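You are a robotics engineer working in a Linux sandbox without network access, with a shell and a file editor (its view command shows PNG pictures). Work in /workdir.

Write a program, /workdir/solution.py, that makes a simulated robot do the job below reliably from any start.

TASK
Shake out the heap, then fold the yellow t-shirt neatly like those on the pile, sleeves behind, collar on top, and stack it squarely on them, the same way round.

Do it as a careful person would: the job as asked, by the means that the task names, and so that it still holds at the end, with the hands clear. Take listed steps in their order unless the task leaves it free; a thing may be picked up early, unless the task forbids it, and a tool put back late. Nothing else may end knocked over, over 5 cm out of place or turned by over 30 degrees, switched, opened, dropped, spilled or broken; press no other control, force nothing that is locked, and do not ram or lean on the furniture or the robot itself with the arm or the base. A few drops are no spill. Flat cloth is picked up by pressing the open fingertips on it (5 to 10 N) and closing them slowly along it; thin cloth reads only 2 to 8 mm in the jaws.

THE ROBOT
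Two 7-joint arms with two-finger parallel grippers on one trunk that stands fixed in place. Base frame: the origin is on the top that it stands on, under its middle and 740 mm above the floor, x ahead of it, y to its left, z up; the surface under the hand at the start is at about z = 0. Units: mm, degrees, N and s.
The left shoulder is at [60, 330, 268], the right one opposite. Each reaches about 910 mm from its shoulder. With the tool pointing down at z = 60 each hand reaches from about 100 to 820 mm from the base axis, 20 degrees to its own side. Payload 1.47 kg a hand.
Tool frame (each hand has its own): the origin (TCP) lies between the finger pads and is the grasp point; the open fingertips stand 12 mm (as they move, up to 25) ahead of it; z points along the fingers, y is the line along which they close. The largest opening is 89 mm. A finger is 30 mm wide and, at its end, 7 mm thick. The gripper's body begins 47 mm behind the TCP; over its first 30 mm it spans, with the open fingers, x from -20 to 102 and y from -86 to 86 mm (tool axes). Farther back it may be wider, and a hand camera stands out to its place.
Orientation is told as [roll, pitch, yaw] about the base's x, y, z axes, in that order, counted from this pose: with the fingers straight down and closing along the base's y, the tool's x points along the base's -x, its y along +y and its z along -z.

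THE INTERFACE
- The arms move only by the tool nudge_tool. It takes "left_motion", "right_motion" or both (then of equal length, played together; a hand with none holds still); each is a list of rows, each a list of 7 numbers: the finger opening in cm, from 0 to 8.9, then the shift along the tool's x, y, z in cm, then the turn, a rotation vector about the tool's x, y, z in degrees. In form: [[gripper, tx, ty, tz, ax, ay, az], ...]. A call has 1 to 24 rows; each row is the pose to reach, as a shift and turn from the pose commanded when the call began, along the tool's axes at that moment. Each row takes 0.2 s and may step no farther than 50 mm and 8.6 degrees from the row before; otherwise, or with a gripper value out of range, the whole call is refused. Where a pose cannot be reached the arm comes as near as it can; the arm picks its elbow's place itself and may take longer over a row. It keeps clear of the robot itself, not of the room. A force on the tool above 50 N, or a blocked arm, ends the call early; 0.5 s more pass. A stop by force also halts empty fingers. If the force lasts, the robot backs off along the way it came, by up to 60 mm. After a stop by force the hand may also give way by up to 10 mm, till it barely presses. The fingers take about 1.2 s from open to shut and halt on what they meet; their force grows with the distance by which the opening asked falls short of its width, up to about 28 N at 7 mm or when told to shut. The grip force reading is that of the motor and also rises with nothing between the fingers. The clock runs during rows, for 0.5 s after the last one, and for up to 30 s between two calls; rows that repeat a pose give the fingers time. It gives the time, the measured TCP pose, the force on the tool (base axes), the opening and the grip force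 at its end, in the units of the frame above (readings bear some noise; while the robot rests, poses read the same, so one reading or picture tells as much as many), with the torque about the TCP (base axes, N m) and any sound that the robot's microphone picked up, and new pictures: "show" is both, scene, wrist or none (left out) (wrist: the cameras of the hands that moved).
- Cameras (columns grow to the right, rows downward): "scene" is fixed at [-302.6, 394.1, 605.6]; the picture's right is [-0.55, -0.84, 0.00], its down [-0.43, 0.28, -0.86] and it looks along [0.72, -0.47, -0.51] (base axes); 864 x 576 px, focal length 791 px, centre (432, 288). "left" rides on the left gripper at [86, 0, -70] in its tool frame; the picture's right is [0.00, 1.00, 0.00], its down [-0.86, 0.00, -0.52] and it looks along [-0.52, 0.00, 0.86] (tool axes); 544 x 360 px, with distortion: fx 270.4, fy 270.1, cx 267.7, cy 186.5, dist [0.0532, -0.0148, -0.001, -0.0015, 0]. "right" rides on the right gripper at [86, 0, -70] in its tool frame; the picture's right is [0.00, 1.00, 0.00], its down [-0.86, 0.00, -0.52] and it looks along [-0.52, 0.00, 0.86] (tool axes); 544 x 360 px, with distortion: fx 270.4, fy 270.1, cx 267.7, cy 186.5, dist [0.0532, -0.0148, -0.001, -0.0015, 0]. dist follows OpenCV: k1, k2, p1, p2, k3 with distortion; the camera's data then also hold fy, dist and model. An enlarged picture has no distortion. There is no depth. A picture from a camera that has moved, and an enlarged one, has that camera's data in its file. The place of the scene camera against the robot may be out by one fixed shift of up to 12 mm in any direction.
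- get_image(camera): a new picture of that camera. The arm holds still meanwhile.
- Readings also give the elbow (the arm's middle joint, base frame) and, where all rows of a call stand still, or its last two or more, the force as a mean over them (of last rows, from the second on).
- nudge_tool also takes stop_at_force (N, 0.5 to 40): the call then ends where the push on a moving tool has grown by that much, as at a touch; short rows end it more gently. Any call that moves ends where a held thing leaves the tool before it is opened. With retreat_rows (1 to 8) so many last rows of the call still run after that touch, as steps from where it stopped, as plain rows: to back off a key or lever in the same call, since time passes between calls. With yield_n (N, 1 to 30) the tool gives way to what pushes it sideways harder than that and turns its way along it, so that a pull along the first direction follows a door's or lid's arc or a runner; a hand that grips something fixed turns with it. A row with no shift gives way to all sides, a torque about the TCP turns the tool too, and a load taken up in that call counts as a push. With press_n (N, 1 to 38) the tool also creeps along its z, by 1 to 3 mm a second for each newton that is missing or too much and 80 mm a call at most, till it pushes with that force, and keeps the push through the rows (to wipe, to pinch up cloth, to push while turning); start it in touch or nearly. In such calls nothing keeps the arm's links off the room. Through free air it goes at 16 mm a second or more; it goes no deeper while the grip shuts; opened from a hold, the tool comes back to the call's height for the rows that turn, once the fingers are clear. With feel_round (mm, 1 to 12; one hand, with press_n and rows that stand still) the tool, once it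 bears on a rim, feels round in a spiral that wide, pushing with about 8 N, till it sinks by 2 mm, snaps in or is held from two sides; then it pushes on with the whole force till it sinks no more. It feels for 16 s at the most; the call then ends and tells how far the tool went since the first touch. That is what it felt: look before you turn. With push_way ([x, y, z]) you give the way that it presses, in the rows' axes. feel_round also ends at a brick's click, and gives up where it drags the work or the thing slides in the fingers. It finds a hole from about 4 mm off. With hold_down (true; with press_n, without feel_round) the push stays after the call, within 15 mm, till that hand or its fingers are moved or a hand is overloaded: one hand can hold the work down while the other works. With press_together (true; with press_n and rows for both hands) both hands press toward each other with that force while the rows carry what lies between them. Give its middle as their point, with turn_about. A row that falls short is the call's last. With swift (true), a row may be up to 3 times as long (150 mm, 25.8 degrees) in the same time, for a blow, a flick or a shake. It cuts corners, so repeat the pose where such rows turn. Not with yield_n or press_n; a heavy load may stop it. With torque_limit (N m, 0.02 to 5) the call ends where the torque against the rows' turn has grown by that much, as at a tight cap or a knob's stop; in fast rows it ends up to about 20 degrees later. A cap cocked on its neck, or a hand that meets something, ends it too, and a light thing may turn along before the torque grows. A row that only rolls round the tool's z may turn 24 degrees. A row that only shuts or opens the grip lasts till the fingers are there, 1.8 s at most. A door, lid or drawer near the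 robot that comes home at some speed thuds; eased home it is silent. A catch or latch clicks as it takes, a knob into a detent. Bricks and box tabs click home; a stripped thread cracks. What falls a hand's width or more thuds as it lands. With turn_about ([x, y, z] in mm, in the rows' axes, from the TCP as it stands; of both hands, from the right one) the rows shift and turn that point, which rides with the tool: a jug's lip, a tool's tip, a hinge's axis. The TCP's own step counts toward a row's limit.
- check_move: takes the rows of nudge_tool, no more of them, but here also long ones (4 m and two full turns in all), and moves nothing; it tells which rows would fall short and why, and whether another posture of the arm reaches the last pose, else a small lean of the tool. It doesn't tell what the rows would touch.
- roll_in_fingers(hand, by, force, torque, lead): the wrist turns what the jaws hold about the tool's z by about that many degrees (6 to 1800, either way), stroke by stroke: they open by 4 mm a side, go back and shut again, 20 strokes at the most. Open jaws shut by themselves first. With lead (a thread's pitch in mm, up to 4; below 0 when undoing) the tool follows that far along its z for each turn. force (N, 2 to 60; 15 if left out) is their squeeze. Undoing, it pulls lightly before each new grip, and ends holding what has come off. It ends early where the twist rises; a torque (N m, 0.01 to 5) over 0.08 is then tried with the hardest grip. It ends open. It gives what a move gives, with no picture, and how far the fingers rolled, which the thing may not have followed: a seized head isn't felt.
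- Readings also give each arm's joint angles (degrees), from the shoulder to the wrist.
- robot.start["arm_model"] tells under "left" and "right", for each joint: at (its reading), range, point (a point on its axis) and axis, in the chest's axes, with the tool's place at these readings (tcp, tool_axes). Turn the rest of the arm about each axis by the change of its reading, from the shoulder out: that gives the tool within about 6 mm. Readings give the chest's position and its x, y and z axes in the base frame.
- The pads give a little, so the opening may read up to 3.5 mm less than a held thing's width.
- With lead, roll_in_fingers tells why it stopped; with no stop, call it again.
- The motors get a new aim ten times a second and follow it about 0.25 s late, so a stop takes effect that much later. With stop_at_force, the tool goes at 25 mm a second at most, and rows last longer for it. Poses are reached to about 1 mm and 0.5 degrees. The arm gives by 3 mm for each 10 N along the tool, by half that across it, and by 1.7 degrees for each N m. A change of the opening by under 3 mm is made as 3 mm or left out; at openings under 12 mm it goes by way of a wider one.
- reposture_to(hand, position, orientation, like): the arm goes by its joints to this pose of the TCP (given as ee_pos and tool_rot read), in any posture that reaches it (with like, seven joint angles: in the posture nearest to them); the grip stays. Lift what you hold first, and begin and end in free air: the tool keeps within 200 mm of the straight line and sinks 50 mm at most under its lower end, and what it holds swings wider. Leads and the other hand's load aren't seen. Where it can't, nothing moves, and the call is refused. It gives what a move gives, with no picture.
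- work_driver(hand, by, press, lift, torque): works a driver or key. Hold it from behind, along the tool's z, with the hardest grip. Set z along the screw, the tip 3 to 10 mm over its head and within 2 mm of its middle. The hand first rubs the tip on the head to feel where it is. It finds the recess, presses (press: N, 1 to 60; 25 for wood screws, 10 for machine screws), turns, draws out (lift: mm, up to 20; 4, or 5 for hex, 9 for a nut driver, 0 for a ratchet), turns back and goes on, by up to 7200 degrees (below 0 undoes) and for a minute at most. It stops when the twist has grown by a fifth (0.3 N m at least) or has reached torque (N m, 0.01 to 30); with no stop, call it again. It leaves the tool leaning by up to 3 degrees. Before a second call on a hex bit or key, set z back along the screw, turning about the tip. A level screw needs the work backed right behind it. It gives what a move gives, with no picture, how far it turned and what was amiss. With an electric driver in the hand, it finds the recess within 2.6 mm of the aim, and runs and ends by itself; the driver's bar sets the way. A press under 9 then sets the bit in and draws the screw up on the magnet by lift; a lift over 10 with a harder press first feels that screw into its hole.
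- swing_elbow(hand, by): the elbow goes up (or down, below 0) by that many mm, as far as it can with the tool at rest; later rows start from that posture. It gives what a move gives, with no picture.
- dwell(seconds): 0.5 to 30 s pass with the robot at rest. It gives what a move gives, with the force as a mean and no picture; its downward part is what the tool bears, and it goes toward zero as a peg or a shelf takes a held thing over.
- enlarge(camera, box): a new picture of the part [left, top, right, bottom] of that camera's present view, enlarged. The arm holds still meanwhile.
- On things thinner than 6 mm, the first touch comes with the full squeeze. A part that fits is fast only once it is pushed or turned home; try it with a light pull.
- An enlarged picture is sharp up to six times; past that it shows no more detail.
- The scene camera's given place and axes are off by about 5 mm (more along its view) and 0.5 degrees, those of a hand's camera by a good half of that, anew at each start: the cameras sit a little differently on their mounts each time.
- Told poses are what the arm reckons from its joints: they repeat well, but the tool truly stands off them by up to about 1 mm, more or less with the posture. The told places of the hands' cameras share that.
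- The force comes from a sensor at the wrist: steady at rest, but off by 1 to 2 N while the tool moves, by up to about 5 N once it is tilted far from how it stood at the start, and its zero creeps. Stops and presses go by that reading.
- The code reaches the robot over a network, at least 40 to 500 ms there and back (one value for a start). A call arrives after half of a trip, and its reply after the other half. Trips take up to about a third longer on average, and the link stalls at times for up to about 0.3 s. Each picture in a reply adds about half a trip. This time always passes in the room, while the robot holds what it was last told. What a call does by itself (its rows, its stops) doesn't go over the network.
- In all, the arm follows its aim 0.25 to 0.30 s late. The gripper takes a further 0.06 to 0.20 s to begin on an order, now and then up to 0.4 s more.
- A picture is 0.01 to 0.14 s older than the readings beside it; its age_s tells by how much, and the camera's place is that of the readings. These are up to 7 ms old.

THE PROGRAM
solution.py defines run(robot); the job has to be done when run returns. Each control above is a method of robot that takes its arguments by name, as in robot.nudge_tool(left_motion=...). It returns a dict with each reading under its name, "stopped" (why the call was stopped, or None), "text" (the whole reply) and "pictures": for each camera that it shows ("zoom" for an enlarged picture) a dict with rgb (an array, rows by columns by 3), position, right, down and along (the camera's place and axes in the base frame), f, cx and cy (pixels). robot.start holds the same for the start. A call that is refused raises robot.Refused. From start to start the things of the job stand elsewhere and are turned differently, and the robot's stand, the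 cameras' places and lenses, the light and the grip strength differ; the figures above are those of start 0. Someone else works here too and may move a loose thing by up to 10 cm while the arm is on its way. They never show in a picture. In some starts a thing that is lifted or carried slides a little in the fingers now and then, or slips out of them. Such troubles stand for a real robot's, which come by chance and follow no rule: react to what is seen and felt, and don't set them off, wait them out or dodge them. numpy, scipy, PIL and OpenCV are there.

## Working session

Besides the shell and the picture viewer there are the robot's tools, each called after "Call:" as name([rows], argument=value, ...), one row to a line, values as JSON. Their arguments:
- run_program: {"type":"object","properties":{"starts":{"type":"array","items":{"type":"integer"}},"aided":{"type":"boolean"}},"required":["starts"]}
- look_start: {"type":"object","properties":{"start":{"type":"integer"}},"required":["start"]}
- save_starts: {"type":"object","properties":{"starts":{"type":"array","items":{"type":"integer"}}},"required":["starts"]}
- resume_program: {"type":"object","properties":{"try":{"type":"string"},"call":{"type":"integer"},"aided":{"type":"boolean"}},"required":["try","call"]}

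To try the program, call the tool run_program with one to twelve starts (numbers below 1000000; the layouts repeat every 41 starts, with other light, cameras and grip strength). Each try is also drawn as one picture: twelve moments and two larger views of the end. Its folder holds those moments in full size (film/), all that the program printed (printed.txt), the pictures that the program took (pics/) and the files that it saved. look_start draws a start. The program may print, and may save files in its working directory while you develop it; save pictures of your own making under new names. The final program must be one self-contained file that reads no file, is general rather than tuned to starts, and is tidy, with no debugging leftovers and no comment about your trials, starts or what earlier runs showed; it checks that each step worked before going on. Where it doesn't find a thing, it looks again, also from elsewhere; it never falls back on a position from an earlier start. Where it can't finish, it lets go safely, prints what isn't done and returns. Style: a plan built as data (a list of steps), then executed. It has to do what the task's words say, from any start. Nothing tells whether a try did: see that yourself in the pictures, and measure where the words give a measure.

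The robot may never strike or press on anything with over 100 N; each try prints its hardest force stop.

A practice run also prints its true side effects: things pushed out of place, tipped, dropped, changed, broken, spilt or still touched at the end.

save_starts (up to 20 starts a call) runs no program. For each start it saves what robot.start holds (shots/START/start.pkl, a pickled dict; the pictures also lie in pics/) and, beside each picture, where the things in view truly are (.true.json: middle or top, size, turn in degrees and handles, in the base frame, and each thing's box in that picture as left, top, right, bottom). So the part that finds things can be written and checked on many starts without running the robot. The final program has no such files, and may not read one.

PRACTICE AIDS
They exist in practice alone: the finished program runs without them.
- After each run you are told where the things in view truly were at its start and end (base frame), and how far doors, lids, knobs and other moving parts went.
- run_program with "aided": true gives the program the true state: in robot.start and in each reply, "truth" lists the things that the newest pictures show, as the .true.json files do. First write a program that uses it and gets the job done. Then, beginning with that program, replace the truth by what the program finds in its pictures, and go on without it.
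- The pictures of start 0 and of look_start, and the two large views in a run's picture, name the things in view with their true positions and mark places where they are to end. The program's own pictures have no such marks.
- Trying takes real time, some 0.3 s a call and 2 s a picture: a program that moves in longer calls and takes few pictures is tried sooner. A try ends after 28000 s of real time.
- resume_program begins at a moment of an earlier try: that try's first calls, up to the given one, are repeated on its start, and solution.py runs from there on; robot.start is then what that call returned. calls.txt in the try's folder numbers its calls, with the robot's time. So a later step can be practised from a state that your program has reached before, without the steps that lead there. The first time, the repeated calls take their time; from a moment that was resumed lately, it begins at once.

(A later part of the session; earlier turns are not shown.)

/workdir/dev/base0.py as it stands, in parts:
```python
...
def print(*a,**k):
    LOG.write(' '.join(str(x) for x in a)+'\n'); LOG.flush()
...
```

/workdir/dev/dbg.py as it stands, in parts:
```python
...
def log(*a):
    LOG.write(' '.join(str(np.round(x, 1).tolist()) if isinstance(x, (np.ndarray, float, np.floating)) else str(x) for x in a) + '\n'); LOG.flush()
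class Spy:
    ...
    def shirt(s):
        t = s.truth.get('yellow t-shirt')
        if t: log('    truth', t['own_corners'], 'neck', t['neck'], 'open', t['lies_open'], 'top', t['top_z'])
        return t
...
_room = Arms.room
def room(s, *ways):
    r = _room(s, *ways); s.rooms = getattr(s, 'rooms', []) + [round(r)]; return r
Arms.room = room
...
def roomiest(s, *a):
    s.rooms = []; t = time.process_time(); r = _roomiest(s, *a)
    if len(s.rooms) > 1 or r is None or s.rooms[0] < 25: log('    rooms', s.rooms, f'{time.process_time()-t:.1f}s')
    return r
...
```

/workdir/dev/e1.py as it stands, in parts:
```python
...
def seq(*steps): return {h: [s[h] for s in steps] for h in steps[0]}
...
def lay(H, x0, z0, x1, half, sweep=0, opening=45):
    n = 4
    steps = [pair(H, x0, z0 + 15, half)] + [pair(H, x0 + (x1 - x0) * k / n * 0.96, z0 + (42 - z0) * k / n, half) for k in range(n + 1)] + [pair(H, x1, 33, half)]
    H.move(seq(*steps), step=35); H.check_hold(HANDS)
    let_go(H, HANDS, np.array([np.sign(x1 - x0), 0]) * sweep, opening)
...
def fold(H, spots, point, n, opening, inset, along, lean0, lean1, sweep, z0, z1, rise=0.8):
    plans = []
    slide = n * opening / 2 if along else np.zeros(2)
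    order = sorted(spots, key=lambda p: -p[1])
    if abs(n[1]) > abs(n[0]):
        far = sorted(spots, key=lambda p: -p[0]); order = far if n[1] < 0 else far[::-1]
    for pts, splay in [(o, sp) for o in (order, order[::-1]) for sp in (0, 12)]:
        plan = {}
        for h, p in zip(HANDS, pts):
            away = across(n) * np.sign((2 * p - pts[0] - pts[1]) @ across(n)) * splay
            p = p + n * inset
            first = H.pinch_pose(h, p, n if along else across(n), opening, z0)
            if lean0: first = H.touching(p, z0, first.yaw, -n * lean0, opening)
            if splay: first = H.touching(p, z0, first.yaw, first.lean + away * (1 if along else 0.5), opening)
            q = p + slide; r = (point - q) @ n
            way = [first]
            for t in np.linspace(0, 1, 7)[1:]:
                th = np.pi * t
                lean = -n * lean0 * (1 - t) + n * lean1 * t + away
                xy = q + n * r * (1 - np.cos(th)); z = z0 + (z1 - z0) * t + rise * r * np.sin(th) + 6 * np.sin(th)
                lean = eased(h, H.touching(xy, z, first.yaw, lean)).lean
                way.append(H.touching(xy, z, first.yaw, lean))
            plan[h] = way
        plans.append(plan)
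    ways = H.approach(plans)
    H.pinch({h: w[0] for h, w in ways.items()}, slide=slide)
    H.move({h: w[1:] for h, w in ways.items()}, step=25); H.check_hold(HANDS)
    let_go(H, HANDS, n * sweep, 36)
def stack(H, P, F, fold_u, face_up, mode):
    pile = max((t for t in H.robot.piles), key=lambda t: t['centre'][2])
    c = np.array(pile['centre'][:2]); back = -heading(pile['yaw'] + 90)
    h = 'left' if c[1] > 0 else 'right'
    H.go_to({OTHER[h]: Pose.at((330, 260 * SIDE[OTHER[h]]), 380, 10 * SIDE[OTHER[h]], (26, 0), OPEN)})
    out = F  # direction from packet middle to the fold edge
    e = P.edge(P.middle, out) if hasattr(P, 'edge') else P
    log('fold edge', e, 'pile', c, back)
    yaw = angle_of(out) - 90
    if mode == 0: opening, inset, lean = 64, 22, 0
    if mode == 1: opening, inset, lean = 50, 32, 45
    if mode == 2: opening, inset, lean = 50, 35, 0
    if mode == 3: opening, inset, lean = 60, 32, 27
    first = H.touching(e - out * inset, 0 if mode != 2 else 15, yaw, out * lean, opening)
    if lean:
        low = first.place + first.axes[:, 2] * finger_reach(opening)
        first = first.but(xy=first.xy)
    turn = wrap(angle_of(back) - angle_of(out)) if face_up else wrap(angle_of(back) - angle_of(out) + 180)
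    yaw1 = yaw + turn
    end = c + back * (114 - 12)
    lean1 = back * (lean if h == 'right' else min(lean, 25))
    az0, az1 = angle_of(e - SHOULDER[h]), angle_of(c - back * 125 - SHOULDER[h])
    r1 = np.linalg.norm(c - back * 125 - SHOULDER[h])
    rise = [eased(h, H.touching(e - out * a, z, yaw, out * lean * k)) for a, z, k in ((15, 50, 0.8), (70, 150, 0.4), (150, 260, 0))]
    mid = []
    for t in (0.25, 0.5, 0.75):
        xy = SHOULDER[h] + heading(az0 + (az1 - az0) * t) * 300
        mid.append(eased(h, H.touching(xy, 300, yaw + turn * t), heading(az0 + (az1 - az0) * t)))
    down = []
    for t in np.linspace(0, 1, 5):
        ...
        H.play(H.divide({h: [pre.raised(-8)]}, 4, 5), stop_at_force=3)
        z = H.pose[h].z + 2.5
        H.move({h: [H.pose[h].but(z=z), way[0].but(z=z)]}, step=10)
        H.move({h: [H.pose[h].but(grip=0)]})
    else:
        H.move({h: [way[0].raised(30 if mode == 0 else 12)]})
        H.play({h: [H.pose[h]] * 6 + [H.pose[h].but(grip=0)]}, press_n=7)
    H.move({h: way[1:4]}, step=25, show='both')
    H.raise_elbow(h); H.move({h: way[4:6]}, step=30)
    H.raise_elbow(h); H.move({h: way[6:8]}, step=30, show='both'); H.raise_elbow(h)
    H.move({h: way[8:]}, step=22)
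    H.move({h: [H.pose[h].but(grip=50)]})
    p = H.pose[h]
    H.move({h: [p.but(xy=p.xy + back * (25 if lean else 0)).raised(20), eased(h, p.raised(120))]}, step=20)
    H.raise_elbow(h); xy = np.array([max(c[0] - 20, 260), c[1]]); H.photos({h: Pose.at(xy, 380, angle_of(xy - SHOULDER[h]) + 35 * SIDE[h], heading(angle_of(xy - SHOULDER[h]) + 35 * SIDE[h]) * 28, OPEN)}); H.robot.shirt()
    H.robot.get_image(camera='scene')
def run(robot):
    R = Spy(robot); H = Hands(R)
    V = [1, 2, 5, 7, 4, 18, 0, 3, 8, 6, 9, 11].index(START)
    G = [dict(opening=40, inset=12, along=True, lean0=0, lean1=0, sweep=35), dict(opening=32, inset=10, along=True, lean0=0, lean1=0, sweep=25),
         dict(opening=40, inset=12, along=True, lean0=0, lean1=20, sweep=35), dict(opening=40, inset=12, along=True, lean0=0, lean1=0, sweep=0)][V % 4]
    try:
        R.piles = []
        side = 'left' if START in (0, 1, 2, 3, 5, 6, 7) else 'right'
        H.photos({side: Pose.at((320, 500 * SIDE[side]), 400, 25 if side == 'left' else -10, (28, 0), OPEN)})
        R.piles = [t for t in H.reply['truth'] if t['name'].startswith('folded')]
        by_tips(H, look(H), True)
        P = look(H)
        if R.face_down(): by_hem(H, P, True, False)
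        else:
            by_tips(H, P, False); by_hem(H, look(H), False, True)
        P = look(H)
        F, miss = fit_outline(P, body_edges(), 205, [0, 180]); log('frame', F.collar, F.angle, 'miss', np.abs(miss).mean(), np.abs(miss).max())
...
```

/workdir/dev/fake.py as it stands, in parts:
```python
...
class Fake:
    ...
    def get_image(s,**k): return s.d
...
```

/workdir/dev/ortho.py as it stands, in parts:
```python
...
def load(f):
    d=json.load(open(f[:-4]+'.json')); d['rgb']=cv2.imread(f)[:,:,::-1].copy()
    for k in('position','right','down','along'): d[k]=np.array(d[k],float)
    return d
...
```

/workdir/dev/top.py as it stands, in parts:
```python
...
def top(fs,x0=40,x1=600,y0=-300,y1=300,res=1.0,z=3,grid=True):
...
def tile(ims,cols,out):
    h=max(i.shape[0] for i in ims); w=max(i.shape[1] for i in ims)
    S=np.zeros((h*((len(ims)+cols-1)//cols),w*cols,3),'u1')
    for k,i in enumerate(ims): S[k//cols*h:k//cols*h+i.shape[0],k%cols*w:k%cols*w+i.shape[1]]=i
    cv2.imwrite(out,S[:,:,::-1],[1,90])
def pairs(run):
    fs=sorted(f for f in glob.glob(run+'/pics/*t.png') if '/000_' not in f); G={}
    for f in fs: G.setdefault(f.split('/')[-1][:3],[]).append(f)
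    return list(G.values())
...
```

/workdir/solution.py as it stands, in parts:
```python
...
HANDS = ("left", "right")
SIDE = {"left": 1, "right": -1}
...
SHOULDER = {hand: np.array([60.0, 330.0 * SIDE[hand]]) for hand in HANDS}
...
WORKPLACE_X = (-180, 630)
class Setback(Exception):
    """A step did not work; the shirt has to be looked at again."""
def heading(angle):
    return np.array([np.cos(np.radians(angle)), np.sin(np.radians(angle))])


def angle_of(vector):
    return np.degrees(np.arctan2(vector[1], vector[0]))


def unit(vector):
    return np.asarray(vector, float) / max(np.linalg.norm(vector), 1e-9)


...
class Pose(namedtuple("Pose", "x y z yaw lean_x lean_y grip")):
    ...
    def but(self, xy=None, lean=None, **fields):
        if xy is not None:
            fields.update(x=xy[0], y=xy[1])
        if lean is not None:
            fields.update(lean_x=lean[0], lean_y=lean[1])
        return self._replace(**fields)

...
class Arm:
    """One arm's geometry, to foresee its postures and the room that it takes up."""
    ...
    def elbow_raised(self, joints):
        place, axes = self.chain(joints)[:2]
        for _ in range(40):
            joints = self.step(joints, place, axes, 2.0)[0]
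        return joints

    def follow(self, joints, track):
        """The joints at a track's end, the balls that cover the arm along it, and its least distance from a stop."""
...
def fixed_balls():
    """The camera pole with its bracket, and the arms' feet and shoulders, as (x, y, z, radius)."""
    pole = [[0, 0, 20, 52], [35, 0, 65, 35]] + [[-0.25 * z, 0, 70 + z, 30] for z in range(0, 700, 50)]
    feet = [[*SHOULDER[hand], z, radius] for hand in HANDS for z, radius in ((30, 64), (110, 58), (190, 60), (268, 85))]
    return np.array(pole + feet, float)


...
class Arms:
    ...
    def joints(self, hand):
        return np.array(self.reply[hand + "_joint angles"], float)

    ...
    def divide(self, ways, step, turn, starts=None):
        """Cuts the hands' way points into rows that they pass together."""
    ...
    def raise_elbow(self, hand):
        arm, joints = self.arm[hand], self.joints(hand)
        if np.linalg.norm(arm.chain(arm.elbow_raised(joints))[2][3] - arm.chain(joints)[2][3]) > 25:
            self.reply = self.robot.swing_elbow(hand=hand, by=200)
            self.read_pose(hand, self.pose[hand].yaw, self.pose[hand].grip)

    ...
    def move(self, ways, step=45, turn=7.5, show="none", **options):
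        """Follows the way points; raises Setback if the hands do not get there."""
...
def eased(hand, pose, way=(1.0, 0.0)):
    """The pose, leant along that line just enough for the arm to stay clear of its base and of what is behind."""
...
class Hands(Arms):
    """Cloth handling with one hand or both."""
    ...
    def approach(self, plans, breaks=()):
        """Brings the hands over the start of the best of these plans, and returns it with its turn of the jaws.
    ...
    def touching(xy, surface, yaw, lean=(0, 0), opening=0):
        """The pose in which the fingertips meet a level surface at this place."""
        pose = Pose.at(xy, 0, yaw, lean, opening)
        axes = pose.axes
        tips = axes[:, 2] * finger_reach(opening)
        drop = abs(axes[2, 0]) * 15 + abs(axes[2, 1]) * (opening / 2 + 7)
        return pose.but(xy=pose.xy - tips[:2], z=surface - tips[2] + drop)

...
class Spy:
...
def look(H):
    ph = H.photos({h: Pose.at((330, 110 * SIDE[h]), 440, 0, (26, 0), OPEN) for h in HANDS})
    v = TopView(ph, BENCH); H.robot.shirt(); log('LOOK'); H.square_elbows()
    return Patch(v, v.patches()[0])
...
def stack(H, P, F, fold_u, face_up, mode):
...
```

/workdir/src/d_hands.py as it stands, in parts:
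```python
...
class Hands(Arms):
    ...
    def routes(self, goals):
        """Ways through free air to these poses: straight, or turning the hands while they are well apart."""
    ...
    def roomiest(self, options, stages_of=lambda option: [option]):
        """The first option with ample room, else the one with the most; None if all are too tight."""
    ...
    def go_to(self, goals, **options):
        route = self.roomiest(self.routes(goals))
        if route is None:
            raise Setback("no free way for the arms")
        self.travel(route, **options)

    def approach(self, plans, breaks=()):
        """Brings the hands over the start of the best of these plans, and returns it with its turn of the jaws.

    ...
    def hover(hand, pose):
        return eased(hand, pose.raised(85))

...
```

```bash
cd /workdir; cat > dev/why.py <<'E'
def why(H, *stages):
    poses = dict(H.pose); Q = {h: H.joints(h) for h in HANDS}; out = []
    for sn, ways in enumerate(stages):
        tracks = H.divide(ways, 45, 14, poses); n = len(next(iter(tracks.values()))); B = {}
        for h in HANDS:
            q = Q[h]; bs = []; worst = (999,); T = tracks.get(h, [poses[h]] * n); qs = []
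            if sn and h in ways: q = H.arm[h].elbow_raised(q)
            for i, p in enumerate(T):
                q, b, sl = H.arm[h].follow(q, [p]); bs.append(b[0]); qs.append(np.round(q).astype(int).tolist())
                if sl < worst[0]: worst = (round(sl), i, qs[-1], np.round(p).astype(int).tolist())
            B[h] = np.array(bs); Q[h] = q; poses[h] = T[-1]
            if worst[0] < 3: out.append((sn, h, 'joint', worst))
            r = Arm.RADII; fx = fixed_balls(); k = len(Arm.HAND_BALLS)
            for name, g in (('fixed', np.linalg.norm(B[h][:, :k, None] - fx[:, :3], axis=3) - r[:k, None] - fx[:, 3]), ('rear', B[h][..., 0] - r - WORKPLACE_X[0]), ('front', WORKPLACE_X[1] - B[h][..., 0] - r), ('table', B[h][:, :1, 2] - r[0])):
                if g.min() < 15:
                    i = np.unravel_index(g.argmin(), g.shape); out.append((sn, h, name, round(g.min()), [int(x) for x in i], np.round(T[i[0]]).astype(int).tolist(), qs[i[0]]))
        g = np.linalg.norm(B['left'][:, :, None] - B['right'][:, None], axis=3) - r[:, None] - r
        if g.min() < 15:
            i = np.unravel_index(g.argmin(), g.shape); out.append((sn, 'arms', round(g.min()), [int(x) for x in i], [np.round(t[i[0]]).astype(int).tolist() for t in tracks.values()]))
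    return out
E
cat > dev/t4.py <<'E'
import sys,os; sys.path.insert(0,'/workdir/dev')
from fake import *
os.makedirs('/tmp/f_start0',exist_ok=True); os.chdir('/tmp/f_start0')
G={'__name__':'sol'}; exec(compile(open('/workdir/solution.py').read()+open('/workdir/dev/why.py').read(),'/workdir/solution.py','exec'),G); Fake.G=G; globals().update(G)
looks=[pairs('/workdir/runs/010_start1')[1]]
for c,yaw,modes in [((279,479),-108,(1,)),((66,-502),95,(0,1)),((176,-593),114,(0,))]:
  for out in (1,-1):
   for up in (True,):
    for mode in modes:
        R=Spy(Fake(0,looks)); H=Hands(R); look(H); R.piles=[dict(centre=[*c,31],yaw=yaw)]
        seen=[]; rm=H.room
        def f(*w):
            r=rm(*w)
            if len(w)>1: seen.append((r,why(H,*w)))
            return r
        H.room=f
        try: stack(H,np.array([305.,0]),np.array([out,0.]),222,up,mode)
        except Setback as e: pass
        print(c,yaw,out,up,mode,max(seen,key=lambda a:a[0])[1] if seen else None)
E
python3 dev/t4.py
```

```text
(279, 479) -108 1 True 1 [(3, 'left', 'rear', -32, [5, 13], [230, 495, 132, 252, -15, 8, 0], [-33, -50, -30, 172, -7, 52, 23])]
(279, 479) -108 -1 True 1 [(0, 'left', 'rear', -32, [24, 13], [321, 0, 124, 270, -45, 0, 50], [-17, -46, 90, 155, 9, 13, 159]), (1, 'left', 'rear', 7, [4, 13], [304, 156, 324, 266, 2, -1, 0], [-1, -38, 26, 130, 15, 87, 104]), (3, 'left', 'rear', -38, [5, 13], [230, 495, 132, 252, -15, 8, 0], [-31, -51, -33, 172, -10, 53, 25])]
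(66, -502) 95 1 True 0 [(0, 'right', 'rear', 1, [44, 13], [155, 0, 284, -270, 0, 0, 0], [21, -38, 41, 132, 24, 79, 141]), (1, 'right', 'rear', -1, [13, 13], [306, -501, 324, -268, 2, -1, 0], [41, -59, -44, 128, -36, 102, 95]), (2, 'right', 'rear', -20, [9, 13], [-27, -536, 312, -265, 0, 0, 0], [-53, -67, -31, 141, -29, 101, 13])]
(66, -502) 95 1 True 1 [(1, 'right', 'rear', 0, [13, 13], [306, -501, 324, -268, 2, -1, 0], [41, -59, -44, 127, -36, 102, 95]), (2, 'right', 'rear', -20, [9, 13], [-27, -536, 312, -265, 0, 0, 0], [-53, -67, -31, 141, -29, 101, 13])]
(66, -502) 95 -1 True 0 [(1, 'right', 'rear', -2, [12, 13], [306, -501, 324, -178, 2, -1, 0], [12, -42, -32, 130, -20, 89, -15])]
(66, -502) 95 -1 True 1 []
(176, -593) 114 1 True 0 [(0, 'right', 'rear', 1, [44, 13], [155, 0, 284, -270, 0, 0, 0], [21, -38, 41, 132, 24, 79, 141]), (2, 'right', 'rear', -39, [9, 13], [57, -646, 309, -246, 0, 0, 0], [-28, -49, -42, 131, -30, 90, 8])]
(176, -593) 114 -1 True 0 []
```

```bash
cd /workdir; python3 - <<'E'
s=open('dev/e1.py').read()
a=s.index("    az0, az1 = angle_of(e - SHOULDER[h])"); b=s.index("    if lean:\n        pre")
s=s[:a]+'''    top = np.array([310.0, e[1] + 20 * SIDE[h]]); begin = c - back * 130
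    az0, az1 = angle_of(top - SHOULDER[h]), angle_of(begin - SHOULDER[h])
    rise = [eased(h, H.touching(xy, z, yaw, out * lean * k)) for xy, z, k in ((e - out * 15, 50, 0.8), (e - out * 50, 150, 0.4), (top, 290, 0))]
    n = int(np.ceil(abs(az1 - az0) / 32)); ts = np.arange(1, n) / n
    mid = []
    for t in ts:
        d = heading(az0 + (az1 - az0) * t)
        mid.append(H.touching(SHOULDER[h] + d * 330, 305, yaw + turn * t, d * 18))
    down = []
    for t in np.linspace(0, 1, 5):
        xy = begin * (1 - t) + end * t; d = unit(xy - SHOULDER[h])
        p = H.touching(xy, 285 * (1 - t) + 48 * t, yaw1, lean1 * t + d * 18 * (1 - t))
        down.append(H.touching(xy, 285 * (1 - t) + 48 * t, yaw1, eased(h, p, d).lean))
    plans = []
    for extra in (0, -360 * np.sign(turn)):
        plans.append({h: [first] + rise + [p.but(yaw=p.yaw + extra * t) for p, t in zip(mid, ts)] + [p.but(yaw=p.yaw + extra) for p in down]})
    breaks = list(range(4, 5 + n))
    way = H.approach(plans, breaks)[h]
'''+s[b:]
a=s.index("    H.raise_elbow(h); H.move({h: way[4:6]}"); b=s.index("    H.move({h: [H.pose[h].but(grip=50)]})")
s=s[:a]+'''    for k in breaks[:-1]:
        H.raise_elbow(h); H.move({h: way[k:k + 1]}, step=30)
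    H.robot.get_image(camera='scene'); H.robot.shirt()
    H.raise_elbow(h); H.move({h: way[breaks[-1]:]}, step=22)
'''+s[b:]
s=s.replace("    h = 'left' if c[1] > 0 else 'right'\n","    h = 'left' if c[1] > 0 else 'right'\n    global WORKPLACE_X\n    WORKPLACE_X = (-400, 630) if h == 'left' else (-180, 800)\n")
open('dev/e1.py','w').write(s)
E
cat src/[a-d]_*.py dev/dbg.py dev/e1.py > solution.py; python3 dev/t3.py | head -8;  python3 dev/t4.py | cut -c1-330; python3 dev/fake.py 0 010_start1:1,2,2,3,4,5,5;  sed 's/F\[0.0, 0.0, 0.0\]//g' /tmp/f_start0/log.txt | cut -c1-190 | grep -E "rooms|SETB|LOOK"
```

```text
(318, 484) -64 [35, 38, 35, 38, 35, 37, 35, 26]
(351, 521) -123 [30, 30, 30, 30, 30, 26, 30, 30]
(279, 479) -108 [26, 22, 27, 24, 27, 22, 26, 21]
(390, 570) -90 ['X-23', 'X-23', 'X-23', 'X-23', 'X-23', 'X-23', 'X-23', 'X-23']
(66, -502) 95 [12, 12, 12, 12, 12, 12, 12, 'X-11']
(176, -593) 114 [51, 54, 51, 61, 51, 61, 51, 'X-11']
(140, -540) 63 [34, 32, 52, 61, 52, 61, 33, 34]
(75, -520) 75 [23, 23, 23, 23, 23, 23, 23, 'X-11']
(279, 479) -108 1 True 1 []
(279, 479) -108 -1 True 1 []
(66, -502) 95 1 True 0 [(6, 'right', 'rear', 12, [3, 6], [-68, -520, 313, -265, -10, -15, 0], [-82, -40, -30, 131, -12, 103, -18])]
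(66, -502) 95 1 True 1 [(6, 'right', 'rear', 12, [3, 6], [-68, -520, 313, -265, -10, -15, 0], [-81, -40, -30, 131, -13, 103, -18])]
(66, -502) 95 -1 True 0 [(6, 'right', 'rear', 12, [3, 6], [-68, -520, 313, -265, -10, -15, 0], [-89, -38, -25, 131, -10, 102, -22])]
(66, -502) 95 -1 True 1 [(6, 'right', 'rear', 12, [3, 6], [-68, -520, 313, -265, -10, -15, 0], [-89, -38, -25, 131, -10, 102, -22])]
(176, -593) 114 1 True 0 []
(176, -593) 114 -1 True 0 []
setback no free way for the arms
LOOK
    rooms [15, 21] 0.1s
LOOK
    rooms [2, 6, -24, -21, 28] 0.1s
LOOK
LOOK
    rooms [-8, -8, -8, -8, -8, -8, -8, -8, 13, 33] 0.2s
    rooms [-12, -11, -31, -31] 0.1s
SETBACK no free way for the arms
```

```bash
cd /workdir; python3 - <<'E'
s=open('dev/e1.py').read()
s=s.replace("        p = H.touching(xy, 285 * (1 - t) + 48 * t, yaw1, lean1 * t + d * 18 * (1 - t))\n","        d = unit([max(d[0], 0.2), d[1]]); k = np.clip((380 - np.linalg.norm(xy - SHOULDER[h])) / 5, 0, 22)\n        p = H.touching(xy, 285 * (1 - t) + 48 * t, yaw1, lean1 * t + d * k * (1 - t))\n")
open('dev/e1.py','w').write(s)
s=open('dev/dbg.py').read()
s=s.replace("    r = _room(s, *ways); s.rooms","    r = _room(s, *ways); s.tried = getattr(s, 'tried', []) + [(r, ways)]; s.rooms")
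s=s.replace("s.rooms = []; t =","s.rooms = []; s.tried = []; t =")
s=s.replace("    return r\nHands.roomiest","    if s.rooms and max(s.rooms) < 12: log('    why', why(s, *max(s.tried, key=lambda p: p[0])[1]))\n    return r\nHands.roomiest")
s+=open('dev/why.py').read()
open('dev/dbg.py','w').write(s)
E
cat src/[a-d]_*.py dev/dbg.py dev/e1.py > solution.py; python3 dev/t3.py | head -8; python3 dev/fake.py 0 010_start1:1,2,2,3,4,5,5;  sed 's/F\[0.0, 0.0, 0.0\]//g' /tmp/f_start0/log.txt | cut -c1-400 | tail -9
```

```text
(318, 484) -64 [35, 38, 35, 37, 35, 37, 35, 26]
(351, 521) -123 [58, 59, 58, 57, 58, 26, 58, 60]
(279, 479) -108 [24, 21, 24, 21, 24, 21, 24, 20]
(390, 570) -90 [44, 34, 44, 34, 44, 34, 44, 26]
(66, -502) 95 [24, 47, 24, 47, 24, 47, 24, 'X-11']
(176, -593) 114 [51, 54, 51, 61, 51, 61, 51, 'X-11']
(140, -540) 63 [40, 39, 52, 61, 52, 61, 40, 41]
(75, -520) 75 [30, 54, 30, 61, 30, 61, 30, 'X-11']
setback no free way for the arms
#50 [1s t=88.7] nudge   | l [133, -150, 31] [0, 0, 179]  w40.0 e125 j59,125,92 | r [408, -193, 31] [0, 0, 179]  w40.0 e131 j42,149,18
#51 [1s t=90.6] nudge {'press_n': 7}  | l [133, -130, 31] [0, 0, 179]  w4 e121 j58,129,91 | r [408, -173, 31] [0, 0, 179]  w4 e134 j44,147,21
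#52 [1s t=93.7] nudge   | l [134, -58, 39] [20, 0, 179]  w4 e86 j42,158,47 | r [410, -21, 39] [20, 0, 179]  w4 e162 j58,114,54
#53 [1s t=94.6] nudge   | l [134, -58, 39] [20, 0, 179]  w36.0 e89 j42,158,47 | r [410, -21, 39] [20, 0, 179]  w36.0 e163 j58,114,54
#54 [1s t=96.9] nudge   | l [134, -23, 124] [20, 0, 179]  w36.0 e-103 j23,159,29 | r [410, 14, 124] [20, 0, 179]  w36.0 e149 j60,104,54
    rooms [-12, -11, -31, -31] 0.1s
    why [(0, 'left', 'rear', -11, [0, 13], [149, -8, 135, 166, 0, 18, 89], [24, -39, 53, 160, 59, 42, 16])]
SETBACK no free way for the arms
#55 [1s t=96.9] get_i {'camera': 'scene'} 
```

```bash
cd /workdir; python3 - <<'E'
s=open('dev/e1.py').read()
s=s.replace("dict(opening=40, inset=12, along=True, lean0=0, lean1=20, sweep=35)","dict(opening=46, inset=14, along=True, lean0=0, lean1=0, sweep=50)")
s=s.replace("            plan[h] = way\n","            plan[h] = way + [H.hover(h, way[-1].but(xy=way[-1].xy + n * sweep, grip=36))]\n")
s=s.replace("    H.move({h: w[1:] for h, w in ways.items()}, step=25)","    H.move({h: w[1:-1] for h, w in ways.items()}, step=25)")
s=s.replace("    H.move(seq(*steps), step=35)","    if H.room(seq(*steps)) < 18:\n        log('lay room', H.room(seq(*steps)), why(H, seq(*steps)))\n        for h in HANDS: H.raise_elbow(h)\n        log('lay room', H.room(seq(*steps)))\n    H.move(seq(*steps), step=35)")
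open('dev/e1.py','w').write(s)
s=open('src/d_hands.py').read()
s=s.replace('''        if route is None:
            raise Setback("no free way for the arms")''','''        if route is None:
            for hand in goals:
                self.raise_elbow(hand)
            route = self.roomiest(self.routes(goals))
        if route is None:
            raise Setback("no free way for the arms")''')
open('src/d_hands.py','w').write(s)
E
cat src/[a-d]_*.py dev/dbg.py dev/e1.py > solution.py; for s in 0 3 6 8; do python3 dev/fake.py $s 010_start1:1,2,2,3,4,5,5;  sed 's/F\[0.0, 0.0, 0.0\]//g' /tmp/f_start$s/log.txt | cut -c1-250 | grep -E "room|SETB|why"; done
```

```text
setback out of reach
    rooms [15, 21] 0.1s
lay room 8.8 [(0, 'left', 'rear', 9, [5, 13], [110, 210, 375, 267, 42, 0, 0], [24, -42, 1, 131, 21, 128, 119])]
lay room 8.8
    rooms [10, 14, -16, -13, 28] 0.1s
    rooms [15, 22] 0.1s
    rooms [-6, 38] 0.0s
    rooms [10, 16, 12, 12, 18, 15, 11, 12, 12, 46] 0.3s
    rooms [-13, 39] 0.0s
    rooms [19] 0.0s
    rooms [15, 14, 2, 1] 0.0s
    rooms [-116, -116, -116, -116] 0.2s
    why [(0, 'left', 'front', -116, [8, 6], [505, -5, 124, 89, 45, -1, 50], [33, 73, -27, 24, 44, 126, -63]), (0, 'right', 'joint', (1, 19, [-43, -22, 41, 106, 13, 117, -174], [330, -260, 380, -10, 26, 0, 89])), (1, 'right', 'joint', (1, 4, [-43, -22
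SETBACK out of reach
    rooms [15, 16, 15, 17] 0.0s
    rooms [15, 21] 0.1s
lay room 10.1 [(0, 'left', 'rear', 10, [5, 13], [110, 210, 375, 267, 42, 0, 0], [25, -42, 0, 131, 21, 128, 119])]
lay room 10.1
    rooms [10, 14, -16, -13, 28] 0.2s
    rooms [15, 17, 17, 17, 17, 17, 17, 17, 14, 44] 0.2s
    rooms [-3, 47] 0.0s
    rooms [16, 15, 11, 12, 16, 14, 11, 12, 13, 44] 0.2s
    rooms [-6, 47] 0.0s
    rooms [-32, 32] 0.1s
    rooms [-32, 30] 0.0s
setback out of reach
    rooms [15, 21] 0.1s
lay room 8.8 [(0, 'left', 'rear', 9, [5, 13], [110, 210, 375, 267, 42, 0, 0], [24, -42, 1, 131, 21, 128, 119])]
lay room 8.8
    rooms [10, 14, -16, -13, 28] 0.2s
    rooms [13, 13, 13, 13, 13, 13, 13, 13, 13, 42] 0.2s
    rooms [-10, 42] 0.0s
    rooms [10, 12, 5, 6, 14, 11, 5, 6, 12, 42] 0.3s
    rooms [-13, 39] 0.0s
    rooms [-32, 0, -59, -43, -23, 1, -47, -37, -23, 1, -47, -37, -10, 13, -33, -23, -123, -123, -123, -123, -114, -105, -105, -105] 0.9s
    rooms [-784, -75, -75, -75] 0.2s
    why [(0, 'left', 'fixed', -75, [14, 5, 4], [113, 0, 39, 89, -45, 1, 50], [-4, -27, 110, 151, -32, 36, 44])]
SETBACK out of reach
    rooms [3, 6, 2, 5] 0.0s
    why [(0, 'right', 'joint', (-3, 9, [50, -22, -58, 97, -23, 123, -178], [320, -500, 400, -10, 28, 0, 89]))]
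    rooms [17, 21] 0.0s
    rooms [15, 21] 0.1s
lay room 10.1 [(0, 'left', 'rear', 10, [5, 13], [110, 210, 375, 267, 42, 0, 0], [25, -42, 0, 131, 21, 128, 119])]
lay room 10.1
    rooms [10, 14, -16, -13, 28] 0.1s
    rooms [15, 17, 17, 17, 17, 17, 17, 17, 14, 44] 0.3s
    rooms [-7, 47] 0.0s
    rooms [11, 8, 2, 3, 11, 8, 1, 3, 12, 44] 0.2s
    rooms [-9, 44] 0.0s
    rooms [19] 0.0s
    rooms [23] 0.0s
```

```bash
cd /workdir; sed -i "s/25 if side == 'left' else -10/25 if side == 'left' else -50/; s/380, 10 \* SIDE\[OTHER\[h\]\]/380, 25 * SIDE[OTHER[h]]/" dev/e1.py; cat src/[a-d]_*.py dev/dbg.py dev/e1.py > solution.py; python3 dev/fake.py 8 010_start1:1,2,2,3,4,5,5; head -3 /tmp/f_start8/log.txt | cut -c1-200
```

```text
#2 [0s t=2.3] nudge {'show': 'wrist', 'swift': True}  | r [320, -500, 400] [-22, 18, -53] F[0.0, 0.0, 0.0] w89.0 e44 j37,98,-144
#4 [0s t=4.6] nudge {'show': 'wrist', 'swift': True}  | l [330, 110, 440] [0, 26, 0] F[0.0, 0.0, 0.0] w89.0 e96 j43,84,-146 | r [330, -110, 440] [0, 26, 0] F[0.0, 0.0, 0.0] w89.0 e98 j58,84,-145
    truth [[223.0, 121.0, 1.0], [232.0, 49.0, 1.0], [129.0, -7.0, 1.0], [304.0, 97.0, 1.0]] neck [205.0, -42.0, 5.0] open 0.2 top 111.0
```

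Call:
run_program(starts=[1,2,5,7,4,18,0,3,8,6,9,11], aided=true)

```text
start 1: the program ran to its end; ended at 202 s after 83 calls; force stops 0; side effects: none; picture: runs/011_start1/film.png
truly, at the start (base frame, mm): yellow t-shirt middle [209.0, 48.0, 32.0], its own corners (two of the hem, then the upper outer ends) [[213.0, -31.0, 1.0], [204.0, 41.0, 1.0], [307.0, 97.0, 1.0], [132.0, -7.0, 1.0]], the middle of its top edge [231.0, 132.0, 5.0], 21% lying open; folded yellow t-shirt middle [318.0, 484.0, 31.0], turned -64.0 degrees; folded yellow t-shirt middle [325.0, 489.0, 10.0], turned -66.0 degrees
truly, at the end (base frame, mm): yellow t-shirt middle [305.0, 484.0, 58.0], its own corners (two of the hem, then the upper outer ends) [[395.0, 538.0, 48.0], [400.0, 488.0, 59.0], [382.0, 442.0, 61.0], [321.0, 571.0, 43.0]], the middle of its top edge [368.0, 533.0, 60.0], 23% lying open; folded yellow t-shirt middle [318.0, 484.0, 31.0], turned -64.0 degrees; folded yellow t-shirt middle [325.0, 489.0, 10.0], turned -66.0 degrees

start 2: the program ran to its end; ended at 181 s after 84 calls; force stops 0; side effects: none; picture: runs/011_start2/film.png
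truly, at the start (base frame, mm): yellow t-shirt middle [209.0, 48.0, 32.0], its own corners (two of the hem, then the upper outer ends) [[213.0, -31.0, 1.0], [204.0, 41.0, 1.0], [307.0, 98.0, 1.0], [132.0, -7.0, 1.0]], the middle of its top edge [231.0, 132.0, 5.0], 21% lying open; folded yellow t-shirt middle [351.0, 521.0, 31.0], turned -123.0 degrees; folded yellow t-shirt middle [359.0, 523.0, 10.0], turned -126.0 degrees
truly, at the end (base frame, mm): yellow t-shirt middle [356.0, 527.0, 56.0], its own corners (two of the hem, then the upper outer ends) [[468.0, 528.0, 47.0], [365.0, 426.0, 49.0], [340.0, 517.0, 61.0], [507.0, 565.0, 9.0]], the middle of its top edge [424.0, 497.0, 43.0], 31% lying open; folded yellow t-shirt middle [351.0, 521.0, 31.0], turned -123.0 degrees; folded yellow t-shirt middle [359.0, 523.0, 10.0], turned -126.0 degrees

start 5: the program ran to its end; ended at 128 s after 61 calls; force stops 0; side effects: child tee is still touched; picture: runs/011_start5/film.png
truly, at the start (base frame, mm): yellow t-shirt middle [209.0, 48.0, 32.0], its own corners (two of the hem, then the upper outer ends) [[213.0, -31.0, 1.0], [204.0, 41.0, 1.0], [307.0, 97.0, 1.0], [132.0, -7.0, 1.0]], the middle of its top edge [231.0, 132.0, 5.0], 21% lying open
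truly, at the end (base frame, mm): yellow t-shirt middle [309.0, -39.0, 15.0], its own corners (two of the hem, then the upper outer ends) [[119.0, -78.0, 33.0], [107.0, 23.0, 26.0], [386.0, -19.0, 23.0], [410.0, -19.0, 17.0]], the middle of its top edge [459.0, -67.0, 53.0], 45% lying open
setback stopped in row 4 (left hand): the held thing left the tool; the commanded pose is now the measured one

start 7: the program ran to its end; ended at 129 s after 59 calls; force stops 0; side effects: child tee is still touched; picture: runs/011_start7/film.png
truly, at the start (base frame, mm): yellow t-shirt middle [209.0, 48.0, 32.0], its own corners (two of the hem, then the upper outer ends) [[213.0, -31.0, 1.0], [204.0, 41.0, 1.0], [307.0, 98.0, 1.0], [132.0, -7.0, 1.0]], the middle of its top edge [231.0, 132.0, 5.0], 21% lying open; folded yellow t-shirt middle [279.0, 479.0, 31.0], turned -108.0 degrees
truly, at the end (base frame, mm): yellow t-shirt middle [322.0, -18.0, 8.0], its own corners (two of the hem, then the upper outer ends) [[100.0, -71.0, 18.0], [100.0, 43.0, 22.0], [418.0, 41.0, 16.0], [441.0, -31.0, 10.0]], the middle of its top edge [512.0, -9.0, 13.0], 53% lying open
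setback the right hand holds nothing

start 4: the program ran to its end; ended at 180 s after 77 calls; force stops 0; side effects: child tee is still touched; picture: runs/011_start4/film.png
truly, at the start (base frame, mm): yellow t-shirt middle [223.0, 8.0, 32.0], its own corners (two of the hem, then the upper outer ends) [[227.0, -71.0, 1.0], [218.0, 1.0, 1.0], [321.0, 57.0, 1.0], [146.0, -47.0, 1.0]], the middle of its top edge [245.0, 92.0, 5.0], 20% lying open
truly, at the end (base frame, mm): yellow t-shirt middle [64.0, -571.0, 221.0], its own corners (two of the hem, then the upper outer ends) [[34.0, -595.0, 101.0], [47.0, -558.0, 113.0], [58.0, -532.0, 245.0], [82.0, -617.0, 195.0]], the middle of its top edge [3.0, -549.0, 160.0], 13% lying open; folded yellow t-shirt middle [151.0, -535.0, 31.0], turned 99.0 degrees
setback stopped in row 6 (right hand): the arm was blocked (forearm on something outside); the commanded pose is now the measured one

start 18: the program ran to its end; ended at 218 s after 94 calls; force stops 0; side effects: none; picture: runs/011_start18/film.png
truly, at the start (base frame, mm): yellow t-shirt middle [223.0, 8.0, 32.0], its own corners (two of the hem, then the upper outer ends) [[227.0, -71.0, 1.0], [218.0, 1.0, 1.0], [321.0, 57.0, 1.0], [146.0, -47.0, 1.0]], the middle of its top edge [245.0, 92.0, 5.0], 20% lying open
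truly, at the end (base frame, mm): yellow t-shirt middle [90.0, -523.0, 61.0], its own corners (two of the hem, then the upper outer ends) [[-9.0, -537.0, 45.0], [50.0, -474.0, 43.0], [116.0, -520.0, 66.0], [22.0, -585.0, 46.0]], the middle of its top edge [16.0, -505.0, 46.0], 25% lying open; folded yellow t-shirt middle [75.0, -513.0, 31.0], turned 81.0 degrees; folded yellow t-shirt middle [66.0, -510.0, 10.0], turned 79.0 degrees

start 0: the program ran to its end; ended at 179 s after 74 calls; force stops 0; side effects: child tee is still touched; picture: runs/011_start0/film.png
truly, at the start (base frame, mm): yellow t-shirt middle [227.0, 42.0, 32.0], its own corners (two of the hem, then the upper outer ends) [[223.0, 121.0, 1.0], [232.0, 49.0, 1.0], [129.0, -7.0, 1.0], [304.0, 97.0, 1.0]], the middle of its top edge [205.0, -42.0, 5.0], 20% lying open; folded yellow t-shirt middle [305.0, 506.0, 31.0], turned -88.0 degrees; folded yellow t-shirt middle [315.0, 511.0, 10.0], turned -91.0 degrees
truly, at the end (base frame, mm): yellow t-shirt middle [303.0, -88.0, 11.0], its own corners (two of the hem, then the upper outer ends) [[219.0, 4.0, 37.0], [132.0, -104.0, 1.0], [226.0, -186.0, 3.0], [471.0, -34.0, 13.0]], the middle of its top edge [459.0, -167.0, 2.0], 52% lying open
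setback the left hand holds nothing

start 3: the program ran to its end; ended at 147 s after 64 calls; force stops 1, the hardest at 51 N; side effects: child tee is still touched; picture: runs/011_start3/film.png
truly, at the start (base frame, mm): yellow t-shirt middle [227.0, 42.0, 32.0], its own corners (two of the hem, then the upper outer ends) [[223.0, 121.0, 1.0], [232.0, 49.0, 1.0], [129.0, -7.0, 1.0], [304.0, 97.0, 1.0]], the middle of its top edge [205.0, -42.0, 5.0], 20% lying open; folded yellow t-shirt middle [350.0, 562.0, 31.0], turned -105.0 degrees; folded yellow t-shirt middle [359.0, 562.0, 10.0], turned -107.0 degrees
truly, at the end (base frame, mm): yellow t-shirt middle [308.0, -78.0, 9.0], its own corners (two of the hem, then the upper outer ends) [[223.0, 46.0, 22.0], [141.0, -85.0, 2.0], [260.0, -226.0, 5.0], [468.0, -53.0, 11.0]], the middle of its top edge [478.0, -145.0, 2.0], 56% lying open
setback stopped in row 4 (left hand): the force on the tool passed its limit at 51 N (the readings are from after the stop); the commanded pose is now the measured one

start 8: the program ran to its end; ended at 209 s after 104 calls; force stops 0; side effects: none; picture: runs/011_start8/film.png
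truly, at the start (base frame, mm): yellow t-shirt middle [241.0, 2.0, 32.0], its own corners (two of the hem, then the upper outer ends) [[237.0, 81.0, 1.0], [246.0, 9.0, 1.0], [143.0, -47.0, 1.0], [318.0, 57.0, 1.0]], the middle of its top edge [219.0, -82.0, 5.0], 21% lying open
truly, at the end (base frame, mm): yellow t-shirt middle [85.0, -514.0, 60.0], its own corners (two of the hem, then the upper outer ends) [[-11.0, -619.0, 31.0], [18.0, -515.0, 85.0], [124.0, -526.0, 43.0], [22.0, -528.0, 48.0]], the middle of its top edge [-9.0, -453.0, 65.0], 27% lying open; folded yellow t-shirt middle [66.0, -511.0, 31.0], turned 98.0 degrees; folded yellow t-shirt middle [55.0, -521.0, 10.0], turned 96.0 degrees

start 6: the program ran to its end; ended at 160 s after 67 calls; force stops 1, the hardest at 58 N; side effects: child tee is still touched; picture: runs/011_start6/film.png
truly, at the start (base frame, mm): yellow t-shirt middle [227.0, 42.0, 32.0], its own corners (two of the hem, then the upper outer ends) [[223.0, 121.0, 1.0], [232.0, 49.0, 1.0], [129.0, -7.0, 1.0], [304.0, 97.0, 1.0]], the middle of its top edge [205.0, -42.0, 5.0], 20% lying open; folded yellow t-shirt middle [288.0, 511.0, 31.0], turned -63.0 degrees; folded yellow t-shirt middle [295.0, 516.0, 10.0], turned -66.0 degrees
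truly, at the end (base frame, mm): yellow t-shirt middle [313.0, -67.0, 9.0], its own corners (two of the hem, then the upper outer ends) [[224.0, 15.0, 39.0], [127.0, -67.0, 2.0], [256.0, -223.0, 3.0], [481.0, -17.0, 19.0]], the middle of its top edge [475.0, -116.0, 1.0], 56% lying open
setback stopped in row 3 (left hand): the force on the tool passed its limit at 58 N (the readings are from after the stop); the commanded pose is now the measured one

start 9: the program ran to its end; ended at 148 s after 68 calls; force stops 1, the hardest at 66 N; side effects: child tee is still touched; picture: runs/011_start9/film.png
truly, at the start (base frame, mm): yellow t-shirt middle [241.0, 2.0, 32.0], its own corners (two of the hem, then the upper outer ends) [[237.0, 81.0, 1.0], [246.0, 9.0, 1.0], [143.0, -47.0, 1.0], [318.0, 57.0, 1.0]], the middle of its top edge [219.0, -82.0, 5.0], 21% lying open
truly, at the end (base frame, mm): yellow t-shirt middle [314.0, -59.0, 9.0], its own corners (two of the hem, then the upper outer ends) [[164.0, 48.0, 17.0], [135.0, -77.0, 2.0], [258.0, -228.0, 8.0], [478.0, -26.0, 14.0]], the middle of its top edge [477.0, -108.0, 2.0], 57% lying open
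setback stopped in row 3 (left hand): the force on the tool passed its limit at 66 N (the readings are from after the stop); the commanded pose is now the measured one

start 11: the program ran to its end; ended at 159 s after 75 calls; force stops 1, the hardest at 68 N; side effects: child tee is still touched; picture: runs/011_start11/film.png
truly, at the start (base frame, mm): yellow t-shirt middle [241.0, -48.0, 32.0], its own corners (two of the hem, then the upper outer ends) [[237.0, 31.0, 1.0], [246.0, -41.0, 1.0], [143.0, -97.0, 1.0], [318.0, 7.0, 1.0]], the middle of its top edge [219.0, -132.0, 5.0], 21% lying open
truly, at the end (base frame, mm): yellow t-shirt middle [296.0, -83.0, 14.0], its own corners (two of the hem, then the upper outer ends) [[153.0, -21.0, 17.0], [113.0, -86.0, 2.0], [227.0, -205.0, 3.0], [461.0, -50.0, 5.0]], the middle of its top edge [424.0, -186.0, 57.0], 56% lying open
setback stopped in row 6 (left hand): the force on the tool passed its limit at 68 N (the readings are from after the stop); the commanded pose is now the measured one
```

```bash
cd /workdir; cat > dev/looks.py <<'E'
# looks.py cols res slice runs... : two-hand look mosaics
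import sys; sys.path.insert(0,'/workdir/dev')
from top import *
cols=int(sys.argv[1]); res=float(sys.argv[2]); sel=eval('slice(%s)'%sys.argv[3]); ims=[]
W=[int(x) for x in __import__('os').environ.get('WIN','60,560,-260,260').split(',')]
for r in sys.argv[4:]:
    P=[p for p in pairs(r) if len(p)==2 and load(p[0])['position'][2]>450][sel]
    row=[top(p,*W,res=res) for p in P]
    if row and __import__('os').environ.get('PAD','1')=='1': row+=[row[0]*0]*(-len(row)%cols)
    ims+=row
tile(ims,cols,'/workdir/pics/a.jpg')
E
python3 dev/looks.py 5 1.5 1,6 runs/011_start{1,2,5,7,4,18}
```

```text
(no output)
```

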